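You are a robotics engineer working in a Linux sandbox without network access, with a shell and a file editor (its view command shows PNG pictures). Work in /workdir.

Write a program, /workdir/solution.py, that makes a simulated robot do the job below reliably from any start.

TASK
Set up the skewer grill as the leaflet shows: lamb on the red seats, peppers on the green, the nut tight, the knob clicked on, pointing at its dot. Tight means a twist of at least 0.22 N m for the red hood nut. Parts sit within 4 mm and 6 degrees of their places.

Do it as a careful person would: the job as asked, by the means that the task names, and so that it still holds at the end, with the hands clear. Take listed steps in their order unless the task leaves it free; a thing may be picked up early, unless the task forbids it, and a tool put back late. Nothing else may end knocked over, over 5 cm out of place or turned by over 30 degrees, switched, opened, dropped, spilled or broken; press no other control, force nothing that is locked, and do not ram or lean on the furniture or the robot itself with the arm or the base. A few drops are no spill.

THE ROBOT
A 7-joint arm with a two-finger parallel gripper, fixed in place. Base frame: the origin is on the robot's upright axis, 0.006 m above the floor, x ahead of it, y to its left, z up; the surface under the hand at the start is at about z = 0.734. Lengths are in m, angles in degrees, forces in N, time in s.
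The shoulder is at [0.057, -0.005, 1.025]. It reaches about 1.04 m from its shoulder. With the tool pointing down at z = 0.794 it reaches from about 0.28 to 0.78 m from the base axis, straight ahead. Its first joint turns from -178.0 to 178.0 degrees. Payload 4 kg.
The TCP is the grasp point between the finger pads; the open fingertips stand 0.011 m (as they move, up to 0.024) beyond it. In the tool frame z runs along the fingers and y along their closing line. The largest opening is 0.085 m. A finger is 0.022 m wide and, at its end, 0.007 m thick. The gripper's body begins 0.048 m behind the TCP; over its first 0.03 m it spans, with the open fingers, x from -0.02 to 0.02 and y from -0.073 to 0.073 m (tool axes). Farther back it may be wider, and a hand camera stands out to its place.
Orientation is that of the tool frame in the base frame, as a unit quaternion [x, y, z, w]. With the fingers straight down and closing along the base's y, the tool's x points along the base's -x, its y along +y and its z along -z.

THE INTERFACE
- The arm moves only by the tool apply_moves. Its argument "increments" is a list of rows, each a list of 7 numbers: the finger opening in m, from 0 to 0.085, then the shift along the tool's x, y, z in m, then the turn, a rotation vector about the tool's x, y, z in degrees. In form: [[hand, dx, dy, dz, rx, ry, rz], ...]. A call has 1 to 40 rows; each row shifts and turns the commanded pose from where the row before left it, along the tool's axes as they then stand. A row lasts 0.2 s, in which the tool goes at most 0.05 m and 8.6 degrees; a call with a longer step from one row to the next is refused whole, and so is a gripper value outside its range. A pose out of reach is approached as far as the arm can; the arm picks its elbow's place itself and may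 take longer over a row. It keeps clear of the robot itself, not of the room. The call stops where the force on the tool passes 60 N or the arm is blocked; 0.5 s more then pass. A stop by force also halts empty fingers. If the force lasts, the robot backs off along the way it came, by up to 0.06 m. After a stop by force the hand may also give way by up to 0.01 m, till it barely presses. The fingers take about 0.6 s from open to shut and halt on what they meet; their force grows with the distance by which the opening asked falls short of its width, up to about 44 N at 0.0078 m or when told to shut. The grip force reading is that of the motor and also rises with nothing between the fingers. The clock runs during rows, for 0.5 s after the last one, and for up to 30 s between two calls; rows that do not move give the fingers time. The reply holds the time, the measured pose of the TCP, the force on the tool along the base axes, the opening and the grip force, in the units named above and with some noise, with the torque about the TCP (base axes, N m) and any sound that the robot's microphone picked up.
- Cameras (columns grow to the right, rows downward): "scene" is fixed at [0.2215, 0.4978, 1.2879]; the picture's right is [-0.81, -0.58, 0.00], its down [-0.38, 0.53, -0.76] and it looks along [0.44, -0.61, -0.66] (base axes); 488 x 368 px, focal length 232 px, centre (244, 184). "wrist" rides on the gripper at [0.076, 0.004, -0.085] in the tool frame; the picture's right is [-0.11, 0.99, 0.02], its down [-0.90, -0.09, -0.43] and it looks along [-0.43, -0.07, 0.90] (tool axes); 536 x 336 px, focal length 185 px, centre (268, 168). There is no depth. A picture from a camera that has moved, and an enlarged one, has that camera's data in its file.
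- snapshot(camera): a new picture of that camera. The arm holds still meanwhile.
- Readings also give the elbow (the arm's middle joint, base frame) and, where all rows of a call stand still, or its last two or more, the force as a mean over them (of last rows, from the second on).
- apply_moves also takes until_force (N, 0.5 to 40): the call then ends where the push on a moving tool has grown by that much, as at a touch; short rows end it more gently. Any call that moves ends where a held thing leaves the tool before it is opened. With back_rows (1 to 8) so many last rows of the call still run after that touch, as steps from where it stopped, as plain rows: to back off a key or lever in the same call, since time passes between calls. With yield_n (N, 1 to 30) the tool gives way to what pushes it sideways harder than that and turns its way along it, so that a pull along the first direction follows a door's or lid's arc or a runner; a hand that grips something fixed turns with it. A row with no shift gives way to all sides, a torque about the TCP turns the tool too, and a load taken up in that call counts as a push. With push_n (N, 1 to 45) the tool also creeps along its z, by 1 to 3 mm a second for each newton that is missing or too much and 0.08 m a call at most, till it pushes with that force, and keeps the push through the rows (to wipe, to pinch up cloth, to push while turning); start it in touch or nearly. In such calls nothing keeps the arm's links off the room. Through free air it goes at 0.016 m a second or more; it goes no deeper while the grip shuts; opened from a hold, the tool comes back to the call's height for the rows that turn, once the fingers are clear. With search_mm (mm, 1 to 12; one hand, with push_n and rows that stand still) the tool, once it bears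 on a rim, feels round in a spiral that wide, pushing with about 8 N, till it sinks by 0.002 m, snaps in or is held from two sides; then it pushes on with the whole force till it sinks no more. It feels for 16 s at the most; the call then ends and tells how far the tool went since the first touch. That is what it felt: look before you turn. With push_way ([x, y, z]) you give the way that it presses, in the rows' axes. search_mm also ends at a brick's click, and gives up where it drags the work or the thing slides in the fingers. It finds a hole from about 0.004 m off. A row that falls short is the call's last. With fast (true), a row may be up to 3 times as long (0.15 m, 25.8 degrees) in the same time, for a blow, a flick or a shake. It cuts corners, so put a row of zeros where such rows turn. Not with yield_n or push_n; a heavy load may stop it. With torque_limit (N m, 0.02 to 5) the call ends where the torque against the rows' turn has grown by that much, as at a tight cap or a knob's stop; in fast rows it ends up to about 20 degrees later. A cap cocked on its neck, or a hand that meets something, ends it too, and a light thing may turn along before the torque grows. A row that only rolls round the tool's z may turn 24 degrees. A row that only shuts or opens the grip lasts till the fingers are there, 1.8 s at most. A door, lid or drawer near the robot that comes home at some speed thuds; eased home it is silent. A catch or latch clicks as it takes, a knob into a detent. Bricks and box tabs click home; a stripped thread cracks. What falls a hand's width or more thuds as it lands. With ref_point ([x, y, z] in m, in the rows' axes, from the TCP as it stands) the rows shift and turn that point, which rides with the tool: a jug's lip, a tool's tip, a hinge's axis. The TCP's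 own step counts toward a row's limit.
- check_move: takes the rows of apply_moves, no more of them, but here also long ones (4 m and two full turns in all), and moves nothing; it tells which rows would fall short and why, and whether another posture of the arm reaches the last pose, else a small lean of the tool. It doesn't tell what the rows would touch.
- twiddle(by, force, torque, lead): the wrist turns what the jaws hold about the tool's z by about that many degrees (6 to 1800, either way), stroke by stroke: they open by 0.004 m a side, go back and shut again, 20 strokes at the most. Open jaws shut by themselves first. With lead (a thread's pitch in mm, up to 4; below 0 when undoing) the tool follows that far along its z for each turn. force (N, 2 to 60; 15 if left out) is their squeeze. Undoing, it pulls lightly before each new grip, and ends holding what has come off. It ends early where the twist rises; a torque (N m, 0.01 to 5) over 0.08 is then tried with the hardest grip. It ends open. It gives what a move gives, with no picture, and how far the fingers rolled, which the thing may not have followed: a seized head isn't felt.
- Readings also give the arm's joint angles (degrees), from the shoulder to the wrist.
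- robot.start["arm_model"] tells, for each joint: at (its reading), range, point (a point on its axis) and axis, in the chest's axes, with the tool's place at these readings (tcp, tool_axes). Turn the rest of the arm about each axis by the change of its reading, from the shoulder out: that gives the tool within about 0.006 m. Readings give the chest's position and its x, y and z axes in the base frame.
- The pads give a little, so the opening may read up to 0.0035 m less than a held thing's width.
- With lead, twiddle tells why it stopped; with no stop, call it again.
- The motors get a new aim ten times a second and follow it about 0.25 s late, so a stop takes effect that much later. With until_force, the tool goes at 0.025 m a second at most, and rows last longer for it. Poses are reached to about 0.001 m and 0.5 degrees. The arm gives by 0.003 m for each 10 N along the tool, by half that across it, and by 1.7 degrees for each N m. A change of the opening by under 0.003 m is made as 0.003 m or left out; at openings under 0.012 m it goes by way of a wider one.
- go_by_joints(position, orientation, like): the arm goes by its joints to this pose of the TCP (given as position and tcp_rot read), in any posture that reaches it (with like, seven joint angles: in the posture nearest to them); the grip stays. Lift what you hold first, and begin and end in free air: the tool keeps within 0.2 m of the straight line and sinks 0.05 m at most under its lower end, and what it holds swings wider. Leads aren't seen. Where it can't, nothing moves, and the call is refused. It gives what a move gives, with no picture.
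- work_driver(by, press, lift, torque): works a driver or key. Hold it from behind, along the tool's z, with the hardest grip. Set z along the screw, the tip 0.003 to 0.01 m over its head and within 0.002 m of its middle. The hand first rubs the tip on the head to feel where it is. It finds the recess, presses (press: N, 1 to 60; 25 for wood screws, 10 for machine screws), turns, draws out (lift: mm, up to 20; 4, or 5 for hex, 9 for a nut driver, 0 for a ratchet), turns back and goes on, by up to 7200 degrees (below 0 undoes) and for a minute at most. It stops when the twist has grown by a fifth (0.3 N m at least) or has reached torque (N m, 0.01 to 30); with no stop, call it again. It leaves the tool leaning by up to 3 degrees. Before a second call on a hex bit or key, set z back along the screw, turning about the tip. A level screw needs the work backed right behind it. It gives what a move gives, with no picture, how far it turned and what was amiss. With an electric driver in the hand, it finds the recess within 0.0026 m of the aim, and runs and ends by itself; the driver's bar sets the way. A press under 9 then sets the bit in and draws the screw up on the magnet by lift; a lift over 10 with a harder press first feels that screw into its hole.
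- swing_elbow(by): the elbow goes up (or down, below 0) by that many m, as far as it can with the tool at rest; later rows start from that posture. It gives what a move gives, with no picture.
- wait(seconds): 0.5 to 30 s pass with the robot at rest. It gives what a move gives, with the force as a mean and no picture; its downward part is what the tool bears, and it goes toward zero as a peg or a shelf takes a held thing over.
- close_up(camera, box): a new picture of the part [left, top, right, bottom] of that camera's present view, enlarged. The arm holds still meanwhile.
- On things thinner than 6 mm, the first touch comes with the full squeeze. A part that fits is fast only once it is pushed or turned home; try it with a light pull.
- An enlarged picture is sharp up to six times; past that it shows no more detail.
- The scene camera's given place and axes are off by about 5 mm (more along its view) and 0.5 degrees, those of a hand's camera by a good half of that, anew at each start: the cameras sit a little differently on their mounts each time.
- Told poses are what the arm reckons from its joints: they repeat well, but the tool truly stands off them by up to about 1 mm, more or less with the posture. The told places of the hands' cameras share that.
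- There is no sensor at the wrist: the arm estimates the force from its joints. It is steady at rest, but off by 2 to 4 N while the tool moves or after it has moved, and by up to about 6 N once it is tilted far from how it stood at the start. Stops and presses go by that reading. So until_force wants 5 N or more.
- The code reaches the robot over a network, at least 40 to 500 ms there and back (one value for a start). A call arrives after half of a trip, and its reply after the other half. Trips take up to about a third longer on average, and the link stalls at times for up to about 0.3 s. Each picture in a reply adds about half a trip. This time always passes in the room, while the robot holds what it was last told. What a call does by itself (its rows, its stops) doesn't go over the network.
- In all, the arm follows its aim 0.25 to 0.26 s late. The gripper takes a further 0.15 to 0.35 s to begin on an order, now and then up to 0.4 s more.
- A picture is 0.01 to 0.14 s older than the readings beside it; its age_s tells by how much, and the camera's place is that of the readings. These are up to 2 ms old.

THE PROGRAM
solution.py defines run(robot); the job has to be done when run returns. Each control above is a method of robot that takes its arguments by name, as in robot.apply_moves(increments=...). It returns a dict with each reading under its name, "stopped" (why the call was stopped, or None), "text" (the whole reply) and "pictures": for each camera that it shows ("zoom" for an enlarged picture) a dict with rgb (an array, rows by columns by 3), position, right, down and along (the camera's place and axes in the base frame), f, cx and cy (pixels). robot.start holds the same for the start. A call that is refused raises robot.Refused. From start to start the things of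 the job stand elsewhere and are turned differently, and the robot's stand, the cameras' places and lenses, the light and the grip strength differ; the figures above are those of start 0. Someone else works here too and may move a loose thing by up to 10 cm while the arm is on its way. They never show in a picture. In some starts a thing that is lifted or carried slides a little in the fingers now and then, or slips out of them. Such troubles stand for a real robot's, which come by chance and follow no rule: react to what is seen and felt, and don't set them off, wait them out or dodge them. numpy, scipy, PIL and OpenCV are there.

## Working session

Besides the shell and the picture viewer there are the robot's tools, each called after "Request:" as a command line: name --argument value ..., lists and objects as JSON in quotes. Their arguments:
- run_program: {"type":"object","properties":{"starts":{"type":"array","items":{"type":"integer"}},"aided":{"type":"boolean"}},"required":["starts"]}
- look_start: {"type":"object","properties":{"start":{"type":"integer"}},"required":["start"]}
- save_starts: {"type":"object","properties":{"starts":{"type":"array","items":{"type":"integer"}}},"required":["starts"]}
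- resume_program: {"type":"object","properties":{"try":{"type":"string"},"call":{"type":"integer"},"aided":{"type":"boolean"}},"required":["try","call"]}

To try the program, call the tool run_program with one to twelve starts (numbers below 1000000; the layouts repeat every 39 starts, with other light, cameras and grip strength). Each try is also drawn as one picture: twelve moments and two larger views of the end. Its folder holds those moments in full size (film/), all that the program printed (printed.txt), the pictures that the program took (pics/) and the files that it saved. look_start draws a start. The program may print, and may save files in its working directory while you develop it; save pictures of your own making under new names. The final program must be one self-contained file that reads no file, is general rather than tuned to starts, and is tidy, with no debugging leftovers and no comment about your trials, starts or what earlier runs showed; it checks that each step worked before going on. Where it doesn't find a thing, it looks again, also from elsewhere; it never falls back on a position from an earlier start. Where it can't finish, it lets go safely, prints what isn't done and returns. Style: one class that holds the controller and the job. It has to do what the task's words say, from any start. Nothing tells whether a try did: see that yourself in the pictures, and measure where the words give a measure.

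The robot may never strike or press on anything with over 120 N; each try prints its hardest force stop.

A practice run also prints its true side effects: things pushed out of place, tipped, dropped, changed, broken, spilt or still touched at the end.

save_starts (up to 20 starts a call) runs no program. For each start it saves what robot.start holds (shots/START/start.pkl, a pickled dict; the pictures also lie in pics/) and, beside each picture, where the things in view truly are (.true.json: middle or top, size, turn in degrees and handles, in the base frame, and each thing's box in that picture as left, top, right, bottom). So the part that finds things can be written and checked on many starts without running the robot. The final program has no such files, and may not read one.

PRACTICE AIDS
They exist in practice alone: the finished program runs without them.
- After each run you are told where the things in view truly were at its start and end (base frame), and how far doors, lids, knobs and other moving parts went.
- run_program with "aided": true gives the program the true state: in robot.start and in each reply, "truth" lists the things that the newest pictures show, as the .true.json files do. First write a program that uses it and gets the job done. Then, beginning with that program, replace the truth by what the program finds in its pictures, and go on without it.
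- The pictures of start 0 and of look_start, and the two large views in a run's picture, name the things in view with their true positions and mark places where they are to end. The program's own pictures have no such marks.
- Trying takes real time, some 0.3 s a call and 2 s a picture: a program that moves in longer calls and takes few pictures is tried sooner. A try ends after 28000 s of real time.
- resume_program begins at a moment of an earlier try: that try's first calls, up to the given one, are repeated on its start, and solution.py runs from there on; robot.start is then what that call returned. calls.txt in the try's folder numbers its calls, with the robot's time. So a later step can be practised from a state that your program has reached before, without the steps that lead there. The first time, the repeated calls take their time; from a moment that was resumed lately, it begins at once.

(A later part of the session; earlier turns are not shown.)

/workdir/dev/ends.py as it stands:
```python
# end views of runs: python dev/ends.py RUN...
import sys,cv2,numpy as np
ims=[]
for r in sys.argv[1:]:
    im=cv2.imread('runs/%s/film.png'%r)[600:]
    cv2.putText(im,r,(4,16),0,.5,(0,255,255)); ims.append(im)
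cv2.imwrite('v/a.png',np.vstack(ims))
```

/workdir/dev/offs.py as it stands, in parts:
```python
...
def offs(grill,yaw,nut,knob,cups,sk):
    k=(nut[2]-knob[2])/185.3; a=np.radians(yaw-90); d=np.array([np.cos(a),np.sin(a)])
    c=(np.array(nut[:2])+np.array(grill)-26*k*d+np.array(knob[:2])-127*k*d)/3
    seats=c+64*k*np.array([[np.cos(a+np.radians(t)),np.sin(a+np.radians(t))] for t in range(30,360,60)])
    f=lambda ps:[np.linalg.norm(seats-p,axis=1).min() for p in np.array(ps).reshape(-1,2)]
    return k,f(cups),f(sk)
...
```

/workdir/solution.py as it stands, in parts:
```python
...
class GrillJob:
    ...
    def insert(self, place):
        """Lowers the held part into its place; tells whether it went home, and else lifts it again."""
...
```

View /workdir/v/a.png

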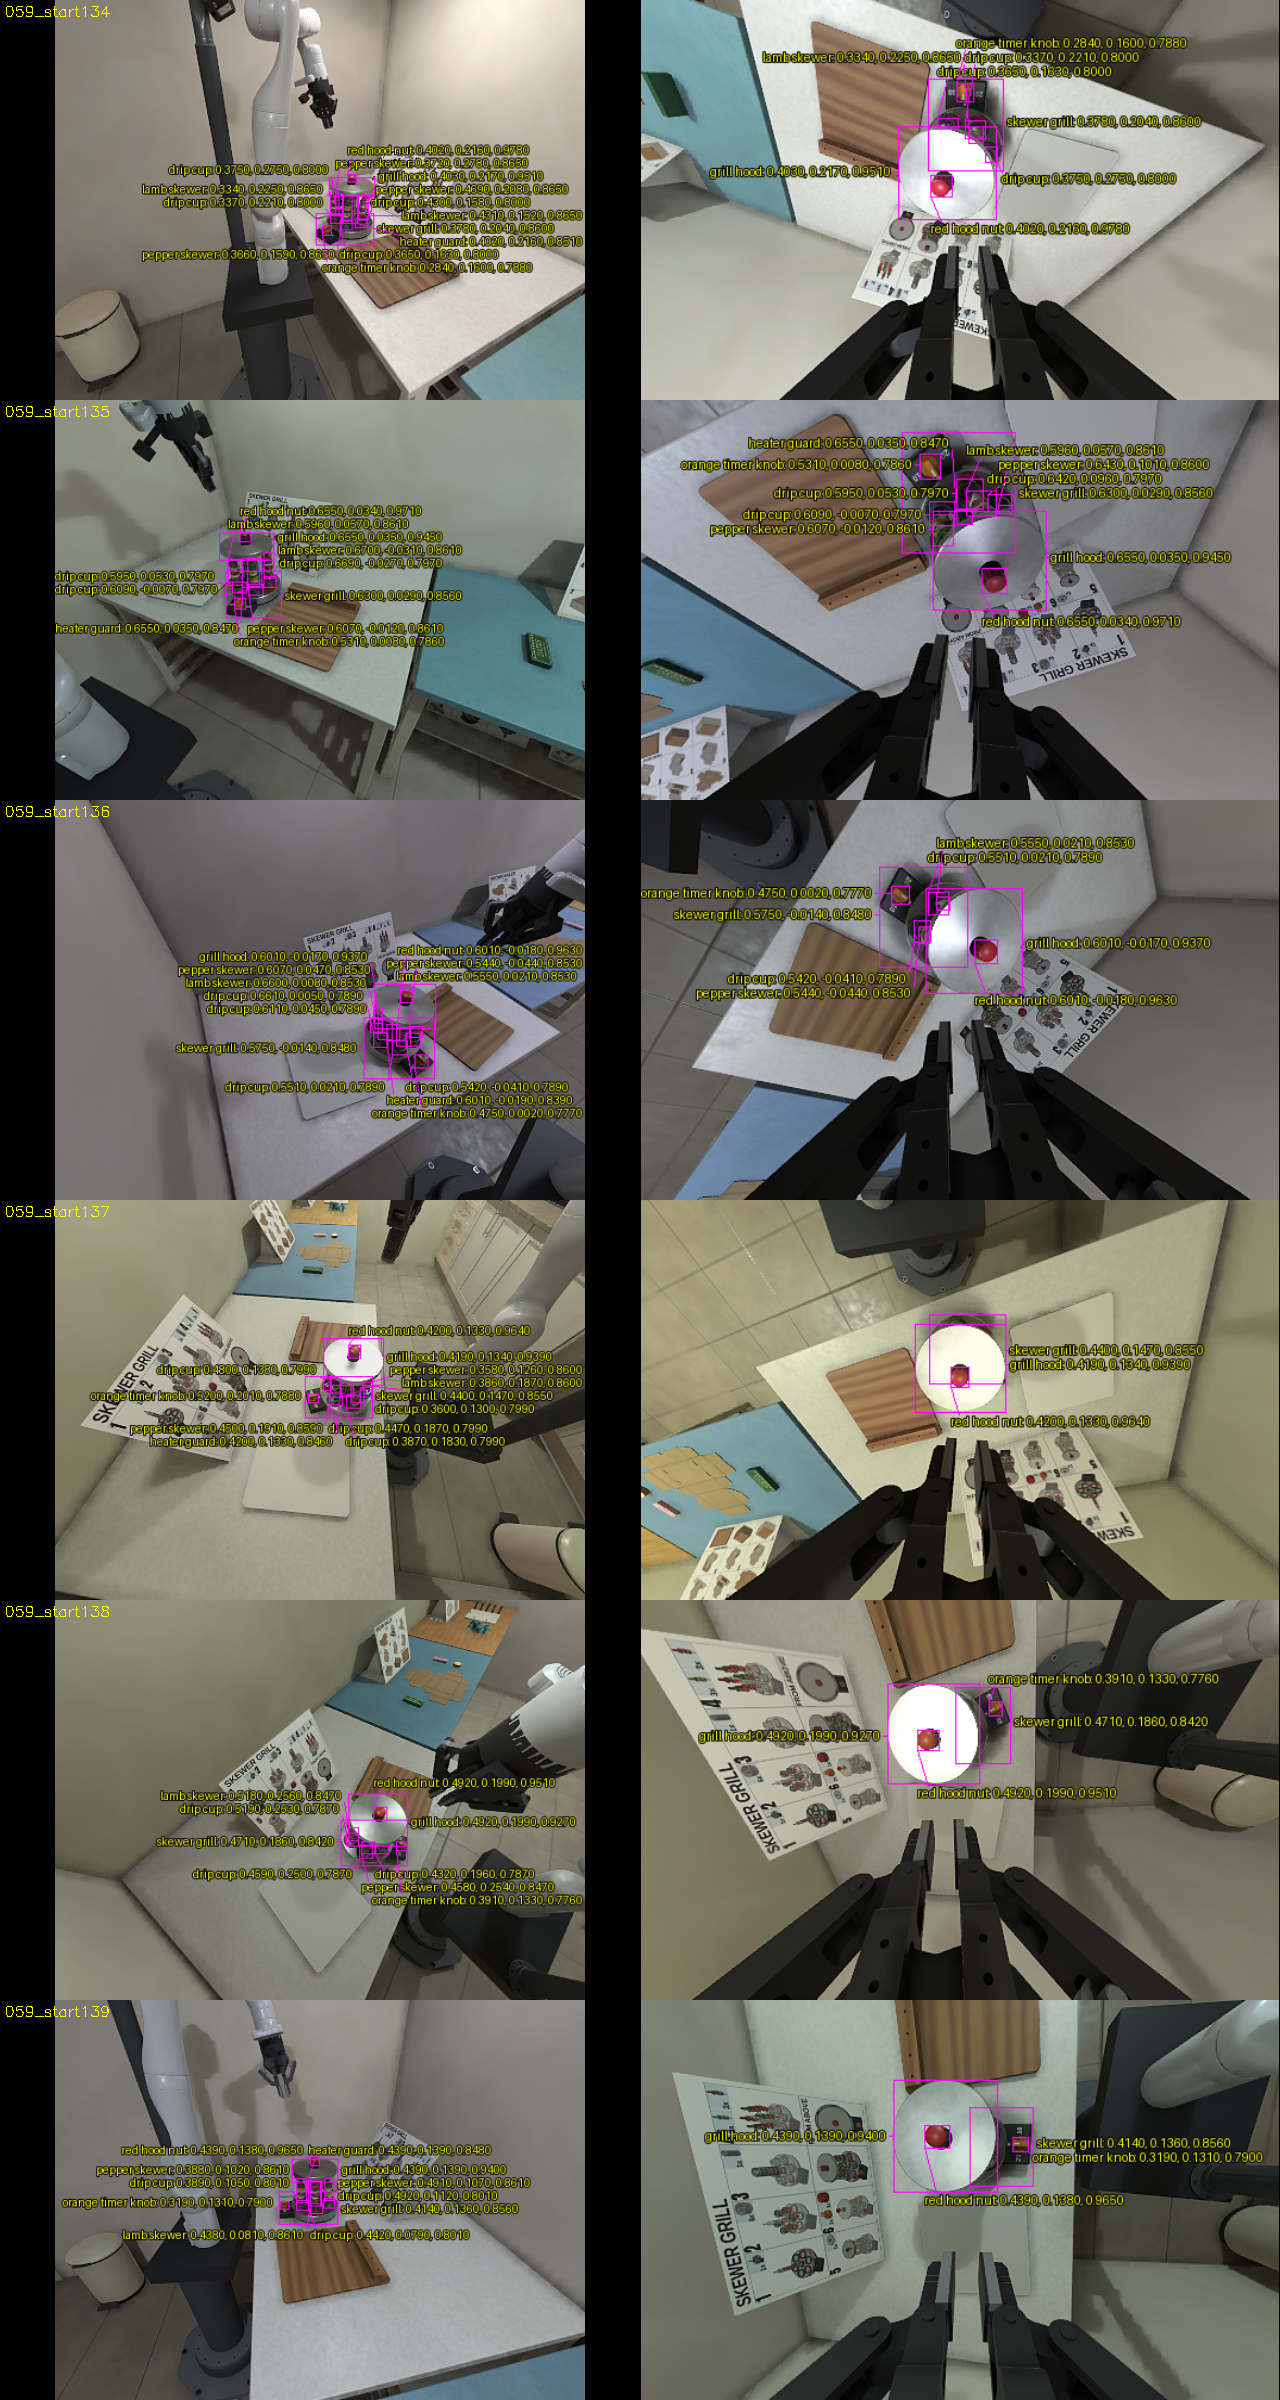

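Request:
run_program --starts '[140,141,142,143,144,145]'

```text
start 140: the program ran to its end; ended at 1396 s after 839 calls; force stops 0; side effects: none; picture: runs/060_start140/film.png
truly, at the start (base frame, m): skewer grill middle [0.5, 0.276, 0.867], turned -62.0 degrees; drip cup middle [0.27, 0.615, 0.763], turned -82.0 degrees; drip cup middle [0.352, 0.488, 0.772], turned -106.0 degrees; drip cup middle [0.322, 0.416, 0.763], turned 157.0 degrees; drip cup middle [0.397, 0.573, 0.772], turned -65.0 degrees; drip cup middle [0.446, 0.504, 0.772], turned 64.0 degrees; drip cup middle [0.488, 0.45, 0.772], turned -54.0 degrees; lamb skewer middle [0.676, 0.134, 0.837], turned -83.0 degrees; pepper skewer middle [0.695, -0.008, 0.837], turned -90.0 degrees; lamb skewer middle [0.703, -0.054, 0.837], turned -83.0 degrees; pepper skewer middle [0.684, 0.087, 0.837], turned -83.0 degrees; lamb skewer middle [0.689, 0.04, 0.837], turned -83.0 degrees; pepper skewer middle [0.774, -0.045, 0.764], turned 14.0 degrees; heater guard middle [0.581, 0.632, 0.815], turned -128.0 degrees; grill hood middle [0.522, -0.08, 0.773], turned 117.0 degrees; red hood nut middle [0.463, 0.562, 0.768], turned 50.0 degrees
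truly, at the end (base frame, m): skewer grill middle [0.501, 0.276, 0.867], turned -62.0 degrees; drip cup middle [0.489, 0.232, 0.805], turned -91.0 degrees; drip cup middle [0.557, 0.23, 0.805], turned 133.0 degrees; drip cup middle [0.494, 0.349, 0.805], turned 170.0 degrees; drip cup middle [0.458, 0.291, 0.805], turned -133.0 degrees; drip cup middle [0.561, 0.347, 0.805], turned 100.0 degrees; lamb skewer middle [0.461, 0.295, 0.873], turned -66.0 degrees; lamb skewer middle [0.565, 0.344, 0.873], turned 174.0 degrees; pepper skewer middle [0.494, 0.345, 0.873], turned -169.0 degrees; pepper skewer middle [0.488, 0.227, 0.873], turned 84.0 degrees; heater guard middle [0.525, 0.29, 0.858], turned -112.0 degrees; grill hood middle [0.525, 0.289, 0.962], turned 129.0 degrees; red hood nut middle [0.525, 0.289, 0.99], turned 161.0 degrees; orange timer knob middle [0.405, 0.226, 0.793], turned -63.0 degrees
The grill is set up.

start 141: the program ran to its end; ended at 1709 s after 1049 calls; force stops 0; side effects: none; picture: runs/060_start141/film.png
truly, at the start (base frame, m): skewer grill middle [0.529, 0.044, 0.848], turned -81.0 degrees; drip cup middle [0.436, 0.371, 0.757], turned -57.0 degrees; drip cup middle [0.438, 0.292, 0.757], turned -152.0 degrees; drip cup middle [0.479, 0.22, 0.757], turned 9.0 degrees; drip cup middle [0.573, 0.374, 0.757], turned -147.0 degrees; drip cup middle [0.541, 0.319, 0.757], turned 29.0 degrees; drip cup middle [0.565, 0.232, 0.757], turned 173.0 degrees; lamb skewer middle [0.709, -0.069, 0.748], turned 50.0 degrees; pepper skewer middle [0.73, -0.189, 0.75], turned -148.0 degrees; lamb skewer middle [0.649, -0.141, 0.818], turned -78.0 degrees; pepper skewer middle [0.637, -0.303, 0.758], turned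 -178.0 degrees; lamb skewer middle [0.658, -0.187, 0.818], turned -78.0 degrees; pepper skewer middle [0.769, -0.257, 0.753], turned -4.0 degrees; heater guard middle [0.771, 0.365, 0.798], turned 57.0 degrees; grill hood middle [0.436, -0.198, 0.756], turned 150.0 degrees; red hood nut middle [0.612, 0.267, 0.752], turned 52.0 degrees
truly, at the end (base frame, m): skewer grill middle [0.529, 0.045, 0.848], turned -81.0 degrees; drip cup middle [0.567, -0.015, 0.788], turned -21.0 degrees; drip cup middle [0.505, 0.008, 0.788], turned -149.0 degrees; drip cup middle [0.495, 0.073, 0.788], turned -45.0 degrees; lamb skewer middle [0.492, 0.069, 0.853], turned 49.0 degrees; pepper skewer middle [0.501, 0.005, 0.853], turned 93.0 degrees; pepper skewer middle [0.545, 0.117, 0.853], turned -105.0 degrees; lamb skewer middle [0.564, -0.02, 0.853], turned 99.0 degrees; pepper skewer middle [0.616, 0.021, 0.853], turned 109.0 degrees; heater guard middle [0.556, 0.049, 0.839], turned 0.0 degrees; grill hood middle [0.556, 0.049, 0.94], turned -141.0 degrees; red hood nut middle [0.556, 0.049, 0.966], turned 6.0 degrees; orange timer knob middle [0.427, 0.028, 0.776], turned -80.0 degrees
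Mishap: the cup was not gripped.
Mishap: the knob cannot be fitted as it is held.
The grill is set up.

start 142: the program ran to its end; ended at 1539 s after 878 calls; force stops 0; side effects: none; picture: runs/060_start142/film.png
truly, at the start (base frame, m): skewer grill middle [0.453, 0.271, 0.854], turned -82.0 degrees; drip cup middle [0.194, 0.388, 0.767], turned 120.0 degrees; drip cup middle [0.273, 0.416, 0.772], turned -97.0 degrees; drip cup middle [0.256, 0.363, 0.772], turned -99.0 degrees; drip cup middle [0.245, 0.547, 0.772], turned -138.0 degrees; drip cup middle [0.336, 0.469, 0.772], turned 85.0 degrees; drip cup middle [0.336, 0.408, 0.772], turned 30.0 degrees; lamb skewer middle [0.661, 0.211, 0.827], turned -65.0 degrees; pepper skewer middle [0.714, 0.097, 0.827], turned -80.0 degrees; lamb skewer middle [0.679, 0.173, 0.827], turned -65.0 degrees; pepper skewer middle [0.789, 0.089, 0.763], turned -20.0 degrees; lamb skewer middle [0.696, 0.135, 0.827], turned -65.0 degrees; pepper skewer middle [0.719, -0.037, 0.769], turned 111.0 degrees; heater guard middle [0.403, 0.663, 0.808], turned -74.0 degrees; grill hood middle [0.519, 0.013, 0.771], turned 162.0 degrees; red hood nut middle [0.427, 0.573, 0.764], turned 124.0 degrees
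truly, at the end (base frame, m): skewer grill middle [0.453, 0.271, 0.854], turned -82.0 degrees; drip cup middle [0.43, 0.238, 0.799], turned 1.0 degrees; drip cup middle [0.485, 0.215, 0.799], turned 139.0 degrees; drip cup middle [0.422, 0.296, 0.799], turned 37.0 degrees; drip cup middle [0.532, 0.252, 0.799], turned -56.0 degrees; pepper skewer middle [0.535, 0.251, 0.859], turned -52.0 degrees; lamb skewer middle [0.418, 0.296, 0.859], turned 147.0 degrees; pepper skewer middle [0.428, 0.235, 0.859], turned 177.0 degrees; lamb skewer middle [0.487, 0.213, 0.859], turned -29.0 degrees; heater guard middle [0.476, 0.275, 0.846], turned -78.0 degrees; grill hood middle [0.476, 0.273, 0.938], turned -138.0 degrees; red hood nut middle [0.477, 0.274, 0.962], turned -118.0 degrees; orange timer knob middle [0.359, 0.257, 0.788], turned -81.0 degrees
The grill is set up.

start 143: the program ran to its end; ended at 1635 s after 882 calls; force stops 0; side effects: none; picture: runs/060_start143/film.png
truly, at the start (base frame, m): skewer grill middle [0.579, 0.192, 0.844], turned -85.0 degrees; drip cup middle [0.43, 0.528, 0.751], turned 121.0 degrees; drip cup middle [0.435, 0.357, 0.76], turned -106.0 degrees; drip cup middle [0.449, 0.303, 0.76], turned -17.0 degrees; drip cup middle [0.484, 0.481, 0.76], turned -18.0 degrees; drip cup middle [0.535, 0.388, 0.76], turned -113.0 degrees; drip cup middle [0.56, 0.333, 0.76], turned 30.0 degrees; lamb skewer middle [0.705, -0.147, 0.817], turned -92.0 degrees; pepper skewer middle [0.708, -0.019, 0.817], turned -111.0 degrees; lamb skewer middle [0.651, -0.087, 0.76], turned -17.0 degrees; pepper skewer middle [0.75, -0.195, 0.752], turned -17.0 degrees; lamb skewer middle [0.705, -0.104, 0.817], turned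 -92.0 degrees; pepper skewer middle [0.597, -0.291, 0.751], turned 58.0 degrees; heater guard middle [0.711, 0.438, 0.798], turned -82.0 degrees; grill hood middle [0.437, -0.131, 0.76], turned 175.0 degrees; red hood nut middle [0.677, 0.368, 0.756], turned 0.0 degrees
truly, at the end (base frame, m): skewer grill middle [0.58, 0.192, 0.844], turned -85.0 degrees; drip cup middle [0.549, 0.22, 0.789], turned 103.0 degrees; drip cup middle [0.6, 0.255, 0.789], turned -111.0 degrees; drip cup middle [0.609, 0.135, 0.789], turned -91.0 degrees; drip cup middle [0.555, 0.16, 0.789], turned -40.0 degrees; lamb skewer middle [0.612, 0.131, 0.849], turned -50.0 degrees; lamb skewer middle [0.548, 0.223, 0.849], turned 23.0 degrees; pepper skewer middle [0.551, 0.157, 0.849], turned 45.0 degrees; pepper skewer middle [0.596, 0.255, 0.849], turned 89.0 degrees; heater guard middle [0.605, 0.194, 0.836], turned -122.0 degrees; grill hood middle [0.604, 0.194, 0.929], turned 173.0 degrees; red hood nut middle [0.604, 0.194, 0.954], turned 64.0 degrees; orange timer knob middle [0.484, 0.185, 0.778], turned -84.0 degrees
Mishap: the pepper skewer slipped out of the fingers.
The grill is set up.

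start 144: the program ran to its end; ended at 1469 s after 987 calls; force stops 0; side effects: none; picture: runs/060_start144/film.png
truly, at the start (base frame, m): skewer grill middle [0.543, 0.136, 0.851], turned -118.0 degrees; drip cup middle [0.494, 0.505, 0.759], turned -72.0 degrees; drip cup middle [0.488, 0.393, 0.759], turned -50.0 degrees; drip cup middle [0.474, 0.294, 0.759], turned 24.0 degrees; drip cup middle [0.622, 0.458, 0.759], turned 24.0 degrees; drip cup middle [0.551, 0.373, 0.759], turned -178.0 degrees; drip cup middle [0.599, 0.273, 0.759], turned 95.0 degrees; lamb skewer middle [0.702, -0.1, 0.75], turned 8.0 degrees; pepper skewer middle [0.552, -0.207, 0.762], turned 148.0 degrees; lamb skewer middle [0.624, -0.112, 0.821], turned -126.0 degrees; pepper skewer middle [0.66, -0.248, 0.751], turned 15.0 degrees; lamb skewer middle [0.613, -0.156, 0.821], turned -103.0 degrees; pepper skewer middle [0.721, -0.338, 0.751], turned -57.0 degrees; heater guard middle [0.821, 0.391, 0.801], turned 73.0 degrees; grill hood middle [0.358, -0.18, 0.76], turned 142.0 degrees; red hood nut middle [0.673, 0.365, 0.755], turned 23.0 degrees
truly, at the end (base frame, m): skewer grill middle [0.544, 0.136, 0.851], turned -119.0 degrees; drip cup middle [0.534, 0.18, 0.791], turned 53.0 degrees; drip cup middle [0.602, 0.068, 0.791], turned -81.0 degrees; drip cup middle [0.501, 0.122, 0.791], turned -13.0 degrees; drip cup middle [0.536, 0.065, 0.791], turned 62.0 degrees; lamb skewer middle [0.54, 0.062, 0.856], turned 135.0 degrees; pepper skewer middle [0.602, 0.063, 0.856], turned 52.0 degrees; pepper skewer middle [0.506, 0.122, 0.856], turned -80.0 degrees; heater guard middle [0.567, 0.124, 0.842], turned 101.0 degrees; grill hood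 middle [0.566, 0.123, 0.943], turned 166.0 degrees; red hood nut middle [0.567, 0.123, 0.97], turned -58.0 degrees; orange timer knob middle [0.452, 0.186, 0.779], turned -119.0 degrees
Mishap: the cup was not gripped.
Mishap: the knob cannot be fitted as it is held.
The grill is set up.

start 145: the program ran to its end; ended at 2160 s after 1164 calls; force stops 0; side effects: none; picture: runs/060_start145/film.png
truly, at the start (base frame, m): skewer grill middle [0.58, 0.073, 0.844], turned -86.0 degrees; drip cup middle [0.486, 0.416, 0.761], turned -71.0 degrees; drip cup middle [0.512, 0.313, 0.761], turned 154.0 degrees; drip cup middle [0.478, 0.257, 0.761], turned 48.0 degrees; drip cup middle [0.698, 0.23, 0.761], turned 19.0 degrees; drip cup middle [0.59, 0.322, 0.761], turned -49.0 degrees; drip cup middle [0.545, 0.226, 0.761], turned -85.0 degrees; lamb skewer middle [0.761, -0.107, 0.75], turned 25.0 degrees; pepper skewer middle [0.613, -0.255, 0.761], turned -25.0 degrees; lamb skewer middle [0.714, -0.153, 0.771], turned 155.0 degrees; pepper skewer middle [0.745, -0.275, 0.752], turned -34.0 degrees; lamb skewer middle [0.765, -0.18, 0.758], turned -13.0 degrees; pepper skewer middle [0.831, -0.31, 0.75], turned 168.0 degrees; heater guard middle [0.784, 0.349, 0.797], turned 23.0 degrees; grill hood middle [0.411, -0.201, 0.759], turned 177.0 degrees; red hood nut middle [0.671, 0.282, 0.756], turned -110.0 degrees
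truly, at the end (base frame, m): skewer grill middle [0.58, 0.073, 0.844], turned -86.0 degrees; drip cup middle [0.609, 0.015, 0.788], turned -173.0 degrees; drip cup middle [0.555, 0.042, 0.788], turned -138.0 degrees; drip cup middle [0.551, 0.101, 0.788], turned -13.0 degrees; drip cup middle [0.66, 0.049, 0.788], turned -87.0 degrees; lamb skewer middle [0.548, 0.104, 0.848], turned -18.0 degrees; pepper skewer middle [0.555, 0.038, 0.848], turned -52.0 degrees; lamb skewer middle [0.605, 0.017, 0.848], turned 32.0 degrees; pepper skewer middle [0.662, 0.047, 0.848], turned -94.0 degrees; heater guard middle [0.604, 0.075, 0.835], turned 39.0 degrees; grill hood middle [0.605, 0.074, 0.928], turned -109.0 degrees; red hood nut middle [0.605, 0.075, 0.953], turned -157.0 degrees; orange timer knob middle [0.485, 0.066, 0.777], turned -88.0 degrees
Mishap: the pepper skewer is not where it was.
Mishap: the pepper skewer slipped out of the fingers.
Mishap: the pepper skewer slipped out of the fingers.
The grill is set up.
```

```bash
cd /workdir && python dev/ends.py 060_start14{0,1,2,3,4,5} && cat > dev/offs2.py <<'E'
import sys; sys.path.insert(0,'/workdir/dev')
from offs import *
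D={114:((478,128),-90,(506,128,981),(371,128,784),(448,94,507,60,448,162,565,94),(445,167,445,98,502,61,568,93)),
117:((521,30),-107,(547,22,971),(421,61,779),(592,-26,482,8,501,69,527,-40,611,37),(531,-39,593,-30,612,34,500,74,477,7)),
118:((573,248),-90,(598,248,964),(474,248,783),(545,217,544,278,599,187,598,310,652,279),(601,184,543,283,545,222,596,315)),
119:((510,53),-106,(534,46,966),(418,80,790),(476,32,517,-12,492,90,551,104),(521,-13,490,93,472,30,556,106)),
120:((480,154),-88,(507,155,985),(375,151,793),(450,186,508,90,451,121,564,189,506,221),(448,190,505,224,564,194,452,118,507,86)),
121:((557,18),-119,(579,6,967),(473,65,790),(549,-46,610,-46,548,58,518,4,640,7),(638,4,607,-49,548,-51,518,9)),
122:((472,228),-64,(494,238,964),(386,187,790),(528,287,461,189,434,242,468,292),(529,292,524,184,473,292,464,187)),
123:((416,297),-87,(443,298,978),(312,292,786),(446,233,385,328,387,264,501,269),(497,337,446,229,502,263,381,329,386,259)),
124:((399,228),-104,(423,222,960),(307,251,786),(364,206,409,163,466,181),(365,210,412,160,469,177)),
125:((467,58),-86,(494,60,982),(365,51,793),(439,24,499,-4,552,33,547,96),(438,29,498,-9,556,30)),
126:((432,116),-73,(456,124,962),(336,87,778),(413,79,500,170,395,139,438,183),(500,175,393,136,413,75,436,186)),
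127:((501,336),-53,(520,350,944),(426,280,772),(555,303,461,343,497,296),(558,301,464,343,498,292)),
134:((378,204),-65,(402,216,978),(284,160,788),(430,158,375,275,365,163,337,221),(431,152,372,278,334,225,469,208,366,159)),
135:((630,29),-78,(655,34,971),(531,8,786),(609,-7,595,53,669,-27,642,96),(670,-31,643,101,596,57,607,-12)),
136:((575,-14),-99,(601,-18,963),(475,2,777),(542,-41,611,45,551,21,661,5),(660,8,555,21,607,47,592,-85,544,-44)),
137:((440,147),124,(420,133,964),(520,201,788),(360,130,447,187,480,138,393,80,387,183),(386,187,358,126,396,77,450,191)),
138:((471,186),-57,(492,199,951),(391,133,776),(432,196,519,253,459,250),(458,254,518,256,461,147)),
139:((414,136),-86,(439,138,965),(319,131,790),(442,79,492,112,389,105),(491,107,388,102,438,81)),
140:((501,276),-62,(525,289,990),(405,226,793),(489,232,557,230,494,349,458,291,561,347),(461,295,565,344,494,345,488,227)),
141:((529,45),-81,(556,49,966),(427,28,776),(567,-15,505,8,495,73),(492,69,501,5,545,117,564,-20,616,21)),
142:((453,271),-82,(477,274,962),(359,257,788),(430,238,485,215,422,296,532,252),(535,251,418,296,428,235,487,213)),
143:((580,192),-85,(604,194,954),(484,185,778),(549,220,600,255,609,135,555,160),(612,131,548,223,551,157,596,255)),
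144:((544,136),-119,(567,123,970),(452,186,779),(534,180,602,68,501,122,536,65),(540,62,602,63,506,122)),
145:((580,73),-86,(605,75,953),(485,66,777),(609,15,555,42,551,101,660,49),(548,104,555,38,605,17,662,47))}
C=[];S=[];n=0
for s,v in D.items():
    k,c,sk=offs(*v); C+=c;S+=sk; n+=max(sk)>4; print(s,round(k,3),np.round(c,1),np.round(sk,1))
print('cups',np.mean(C),max(C),'skewers',np.mean(S),np.std(S),max(S),np.mean(np.array(S)>4),len(S),'tries with a middle over 4 mm',n)
E
python dev/offs2.py; cat runs/0{56,57,59,60}_*/printed.txt | sort | uniq -c | sort -rn; grep -l slipped runs/0{56,57,59,60}_*/printed.txt | wc -l; cmp solution.py dev/release_056.py && echo same
```

```text
114 1.063 [1.  1.1 1.  0.2] [5.4 4.5 4.  3.3]
117 1.036 [0.3 0.7 1.8 1.3 0.5] [4.2 3.8 3.2 3.7 5.3]
118 0.977 [1.  1.3 1.7 0.5 0.4] [3.2 3.9 5.3 5. ]
119 0.95 [1.2 0.2 0.3 0.8] [4.  3.4 3.3 5.5]
120 1.036 [1.8 1.6 1.1 1.6 1.6] [3.7 2.6 3.8 2.5 3.6]
121 0.955 [1.5 0.6 0.7 1.  0.1] [3.7 4.3 3.8 4. ]
122 0.939 [1.6 0.9 0.9 0.9] [3.9 4.  5.7 4.3]
123 1.036 [1.  1.1 1.8 1.4] [3.  3.3 5.3 3.1 3.6]
124 0.939 [1.1 1.1 0.7] [4.5 5.3 4.5]
125 1.02 [0.9 1.3 1.7 1.1] [5.8 3.9 3.7]
126 0.993 [1.7 0.4 1.  1.6] [4.7 2.6 2.3 2.3]
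127 0.928 [0.9 0.3 0.2] [2.9 2.8 4. ]
134 1.025 [2.1 0.7 1.4 0.3] [4.1 3.9 4.7 2.3 3.1]
135 0.998 [2.  1.2 1.4 0.8] [3.2 4.4 3.4 3.6]
136 1.004 [1.1 0.4 1.4 0.1] [3.1 4.3 4.2 3.7 4.3]
137 0.95 [1.3 1.  0.7 1.4 1.3] [3.4 3.2 3.2 4.7]
138 0.944 [0.7 0.3 0.5] [4.5 3.4 3.8]
139 0.944 [1.3 1.  0.6] [5.3 2.6 5.7]
140 1.063 [0.6 1.  1.1 1.2 0.2] [5.4 5.  4.3 4.5]
141 1.025 [1.5 0.6 0.9] [4.1 4.5 3.4 4.5 4.4]
142 0.939 [1.  0.7 0.8 1. ] [2.2 3.4 2.6 2.1]
143 0.95 [0.3 1.  1.1 0.6] [3.9 3.  4.4 3. ]
144 1.031 [1.2 2.  0.3 1. ] [5.9 3.5 5. ]
145 0.95 [1.  1.3 0.7 1. ] [3.5 2.8 5.1 2.6]
cups 0.9864864956514147 2.0516978687183958 skewers 3.8929735526294262 0.9096200983032393 5.913343220538347 0.4166666666666667 96 tries with a middle over 4 mm 21
     24 The grill is set up.
      6 Mishap: the pepper skewer slipped out of the fingers.
      5 Mishap: the cup was not gripped.
      4 Mishap: the hood slipped out of the fingers.
      3 Mishap: the lamb skewer slipped out of the fingers.
      2 Mishap: the pepper skewer is not where it was.
      2 Mishap: the knob cannot be fitted as it is held.
      2 Mishap: the cup slipped out of the fingers.
      1 Mishap: the pictures disagree on where the grill stands.
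      1 Mishap: the lamb skewer met something over its place.
      1 Mishap: the knob slipped out of the fingers.
      1 Mishap: the knob met something over its place.
      1 Mishap: the knob does not seem to sit in its place.
      1 Mishap: the hood is not where it was.
      1 Mishap: the fingers met something over the nut.
      1 Mishap: the cup is not where it was.
      1 Mishap: no knob can be gripped.
9
same
```

View /workdir/v/a.png

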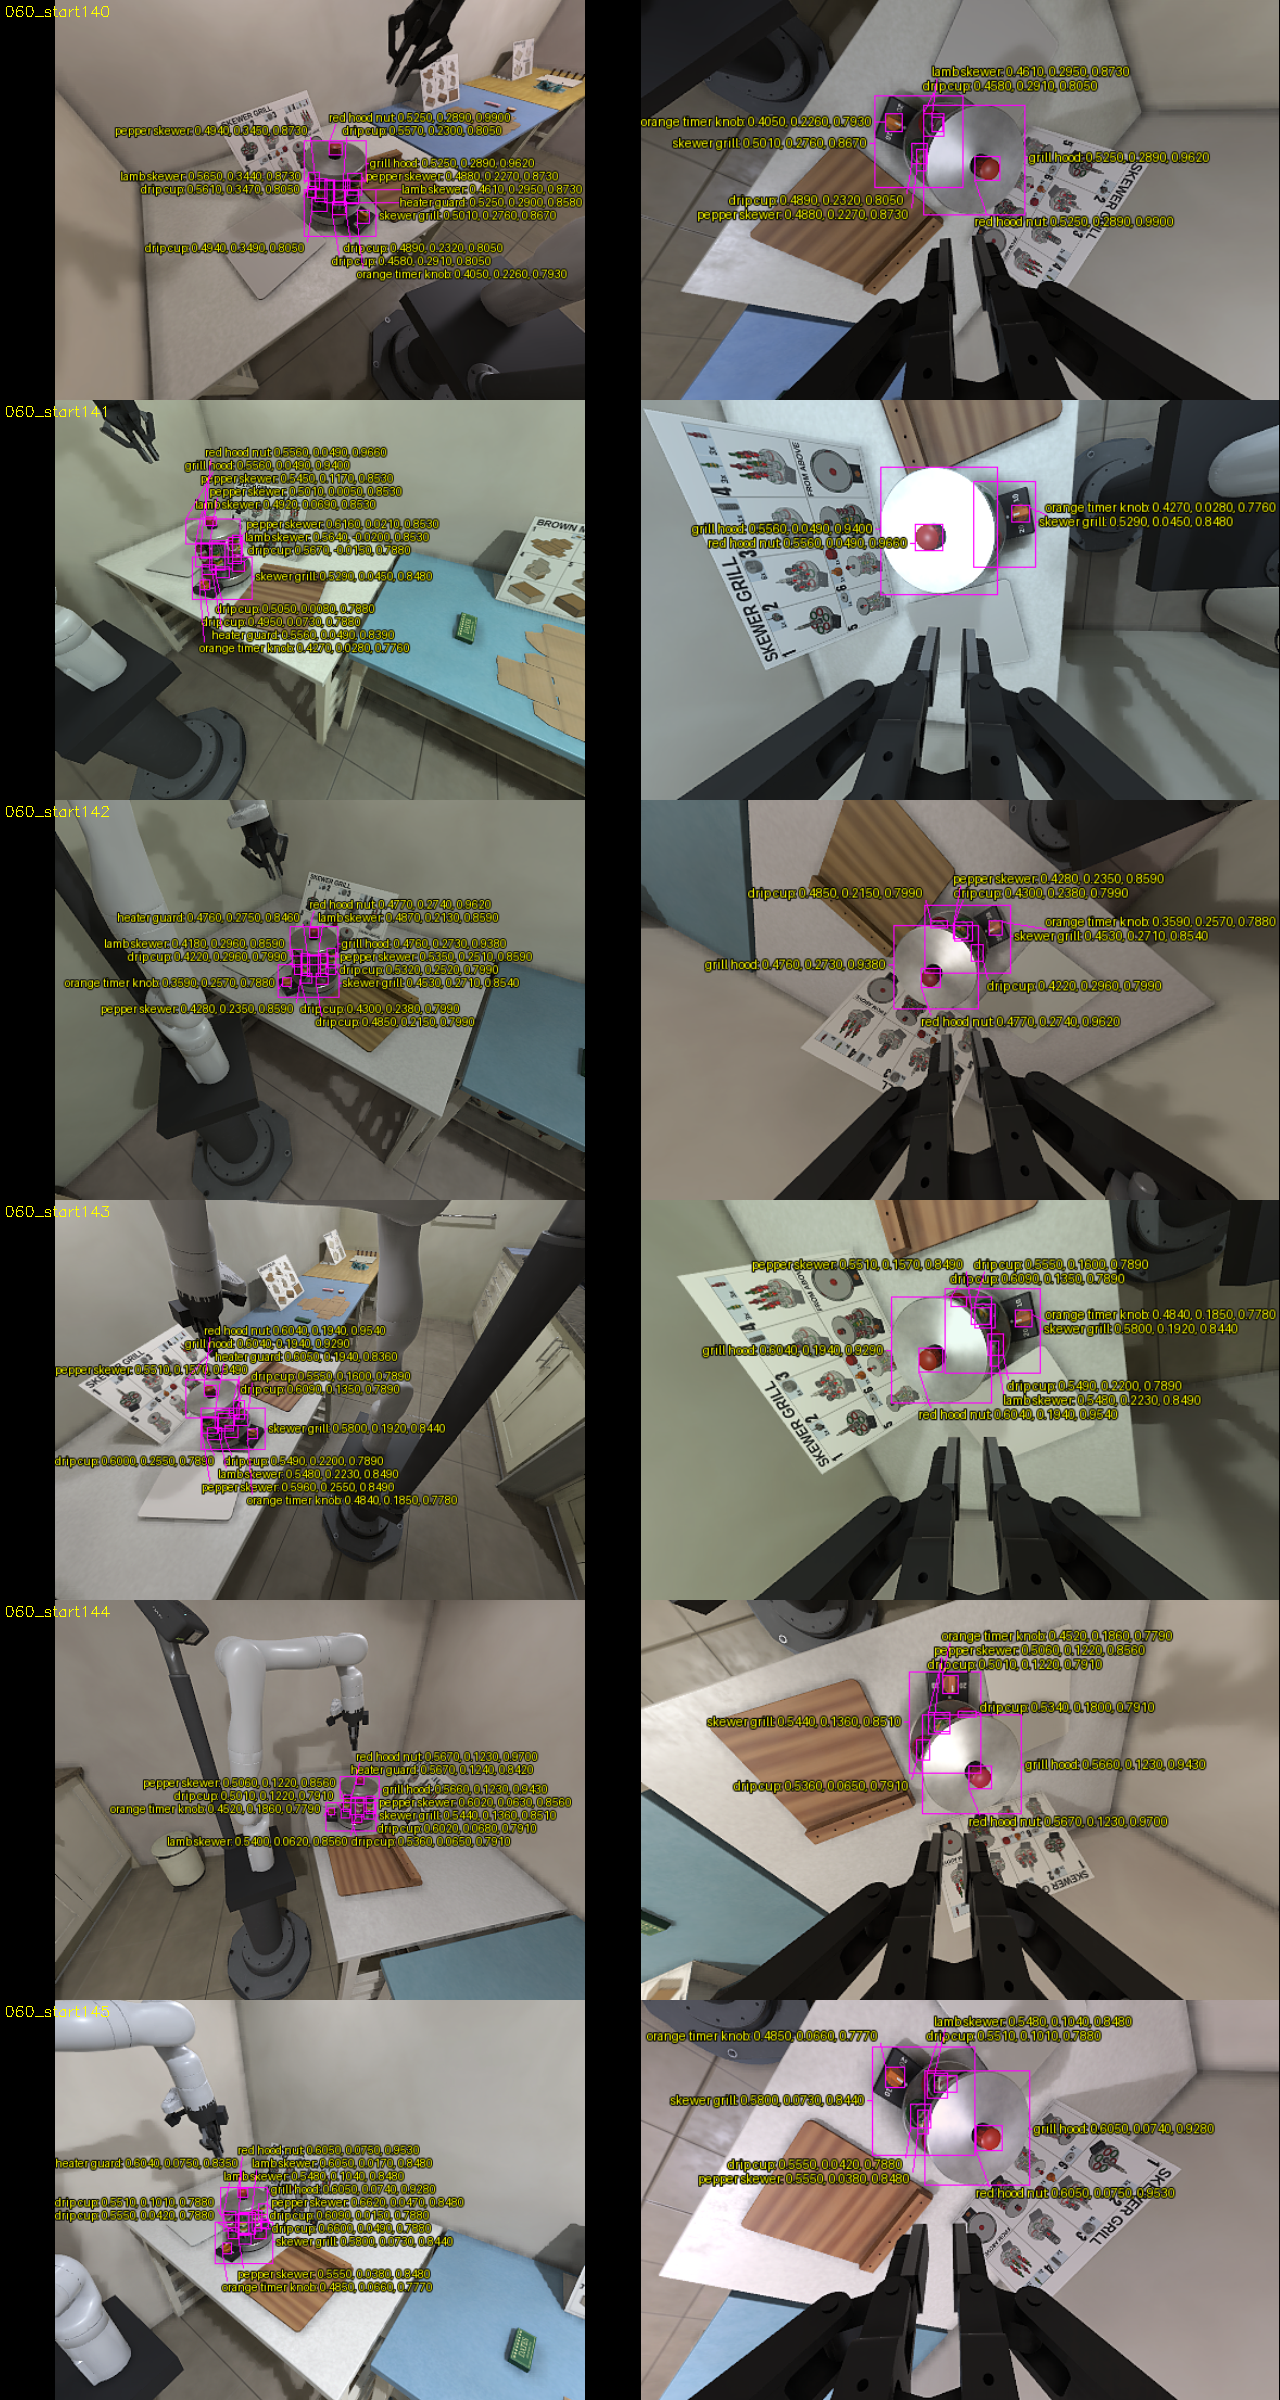

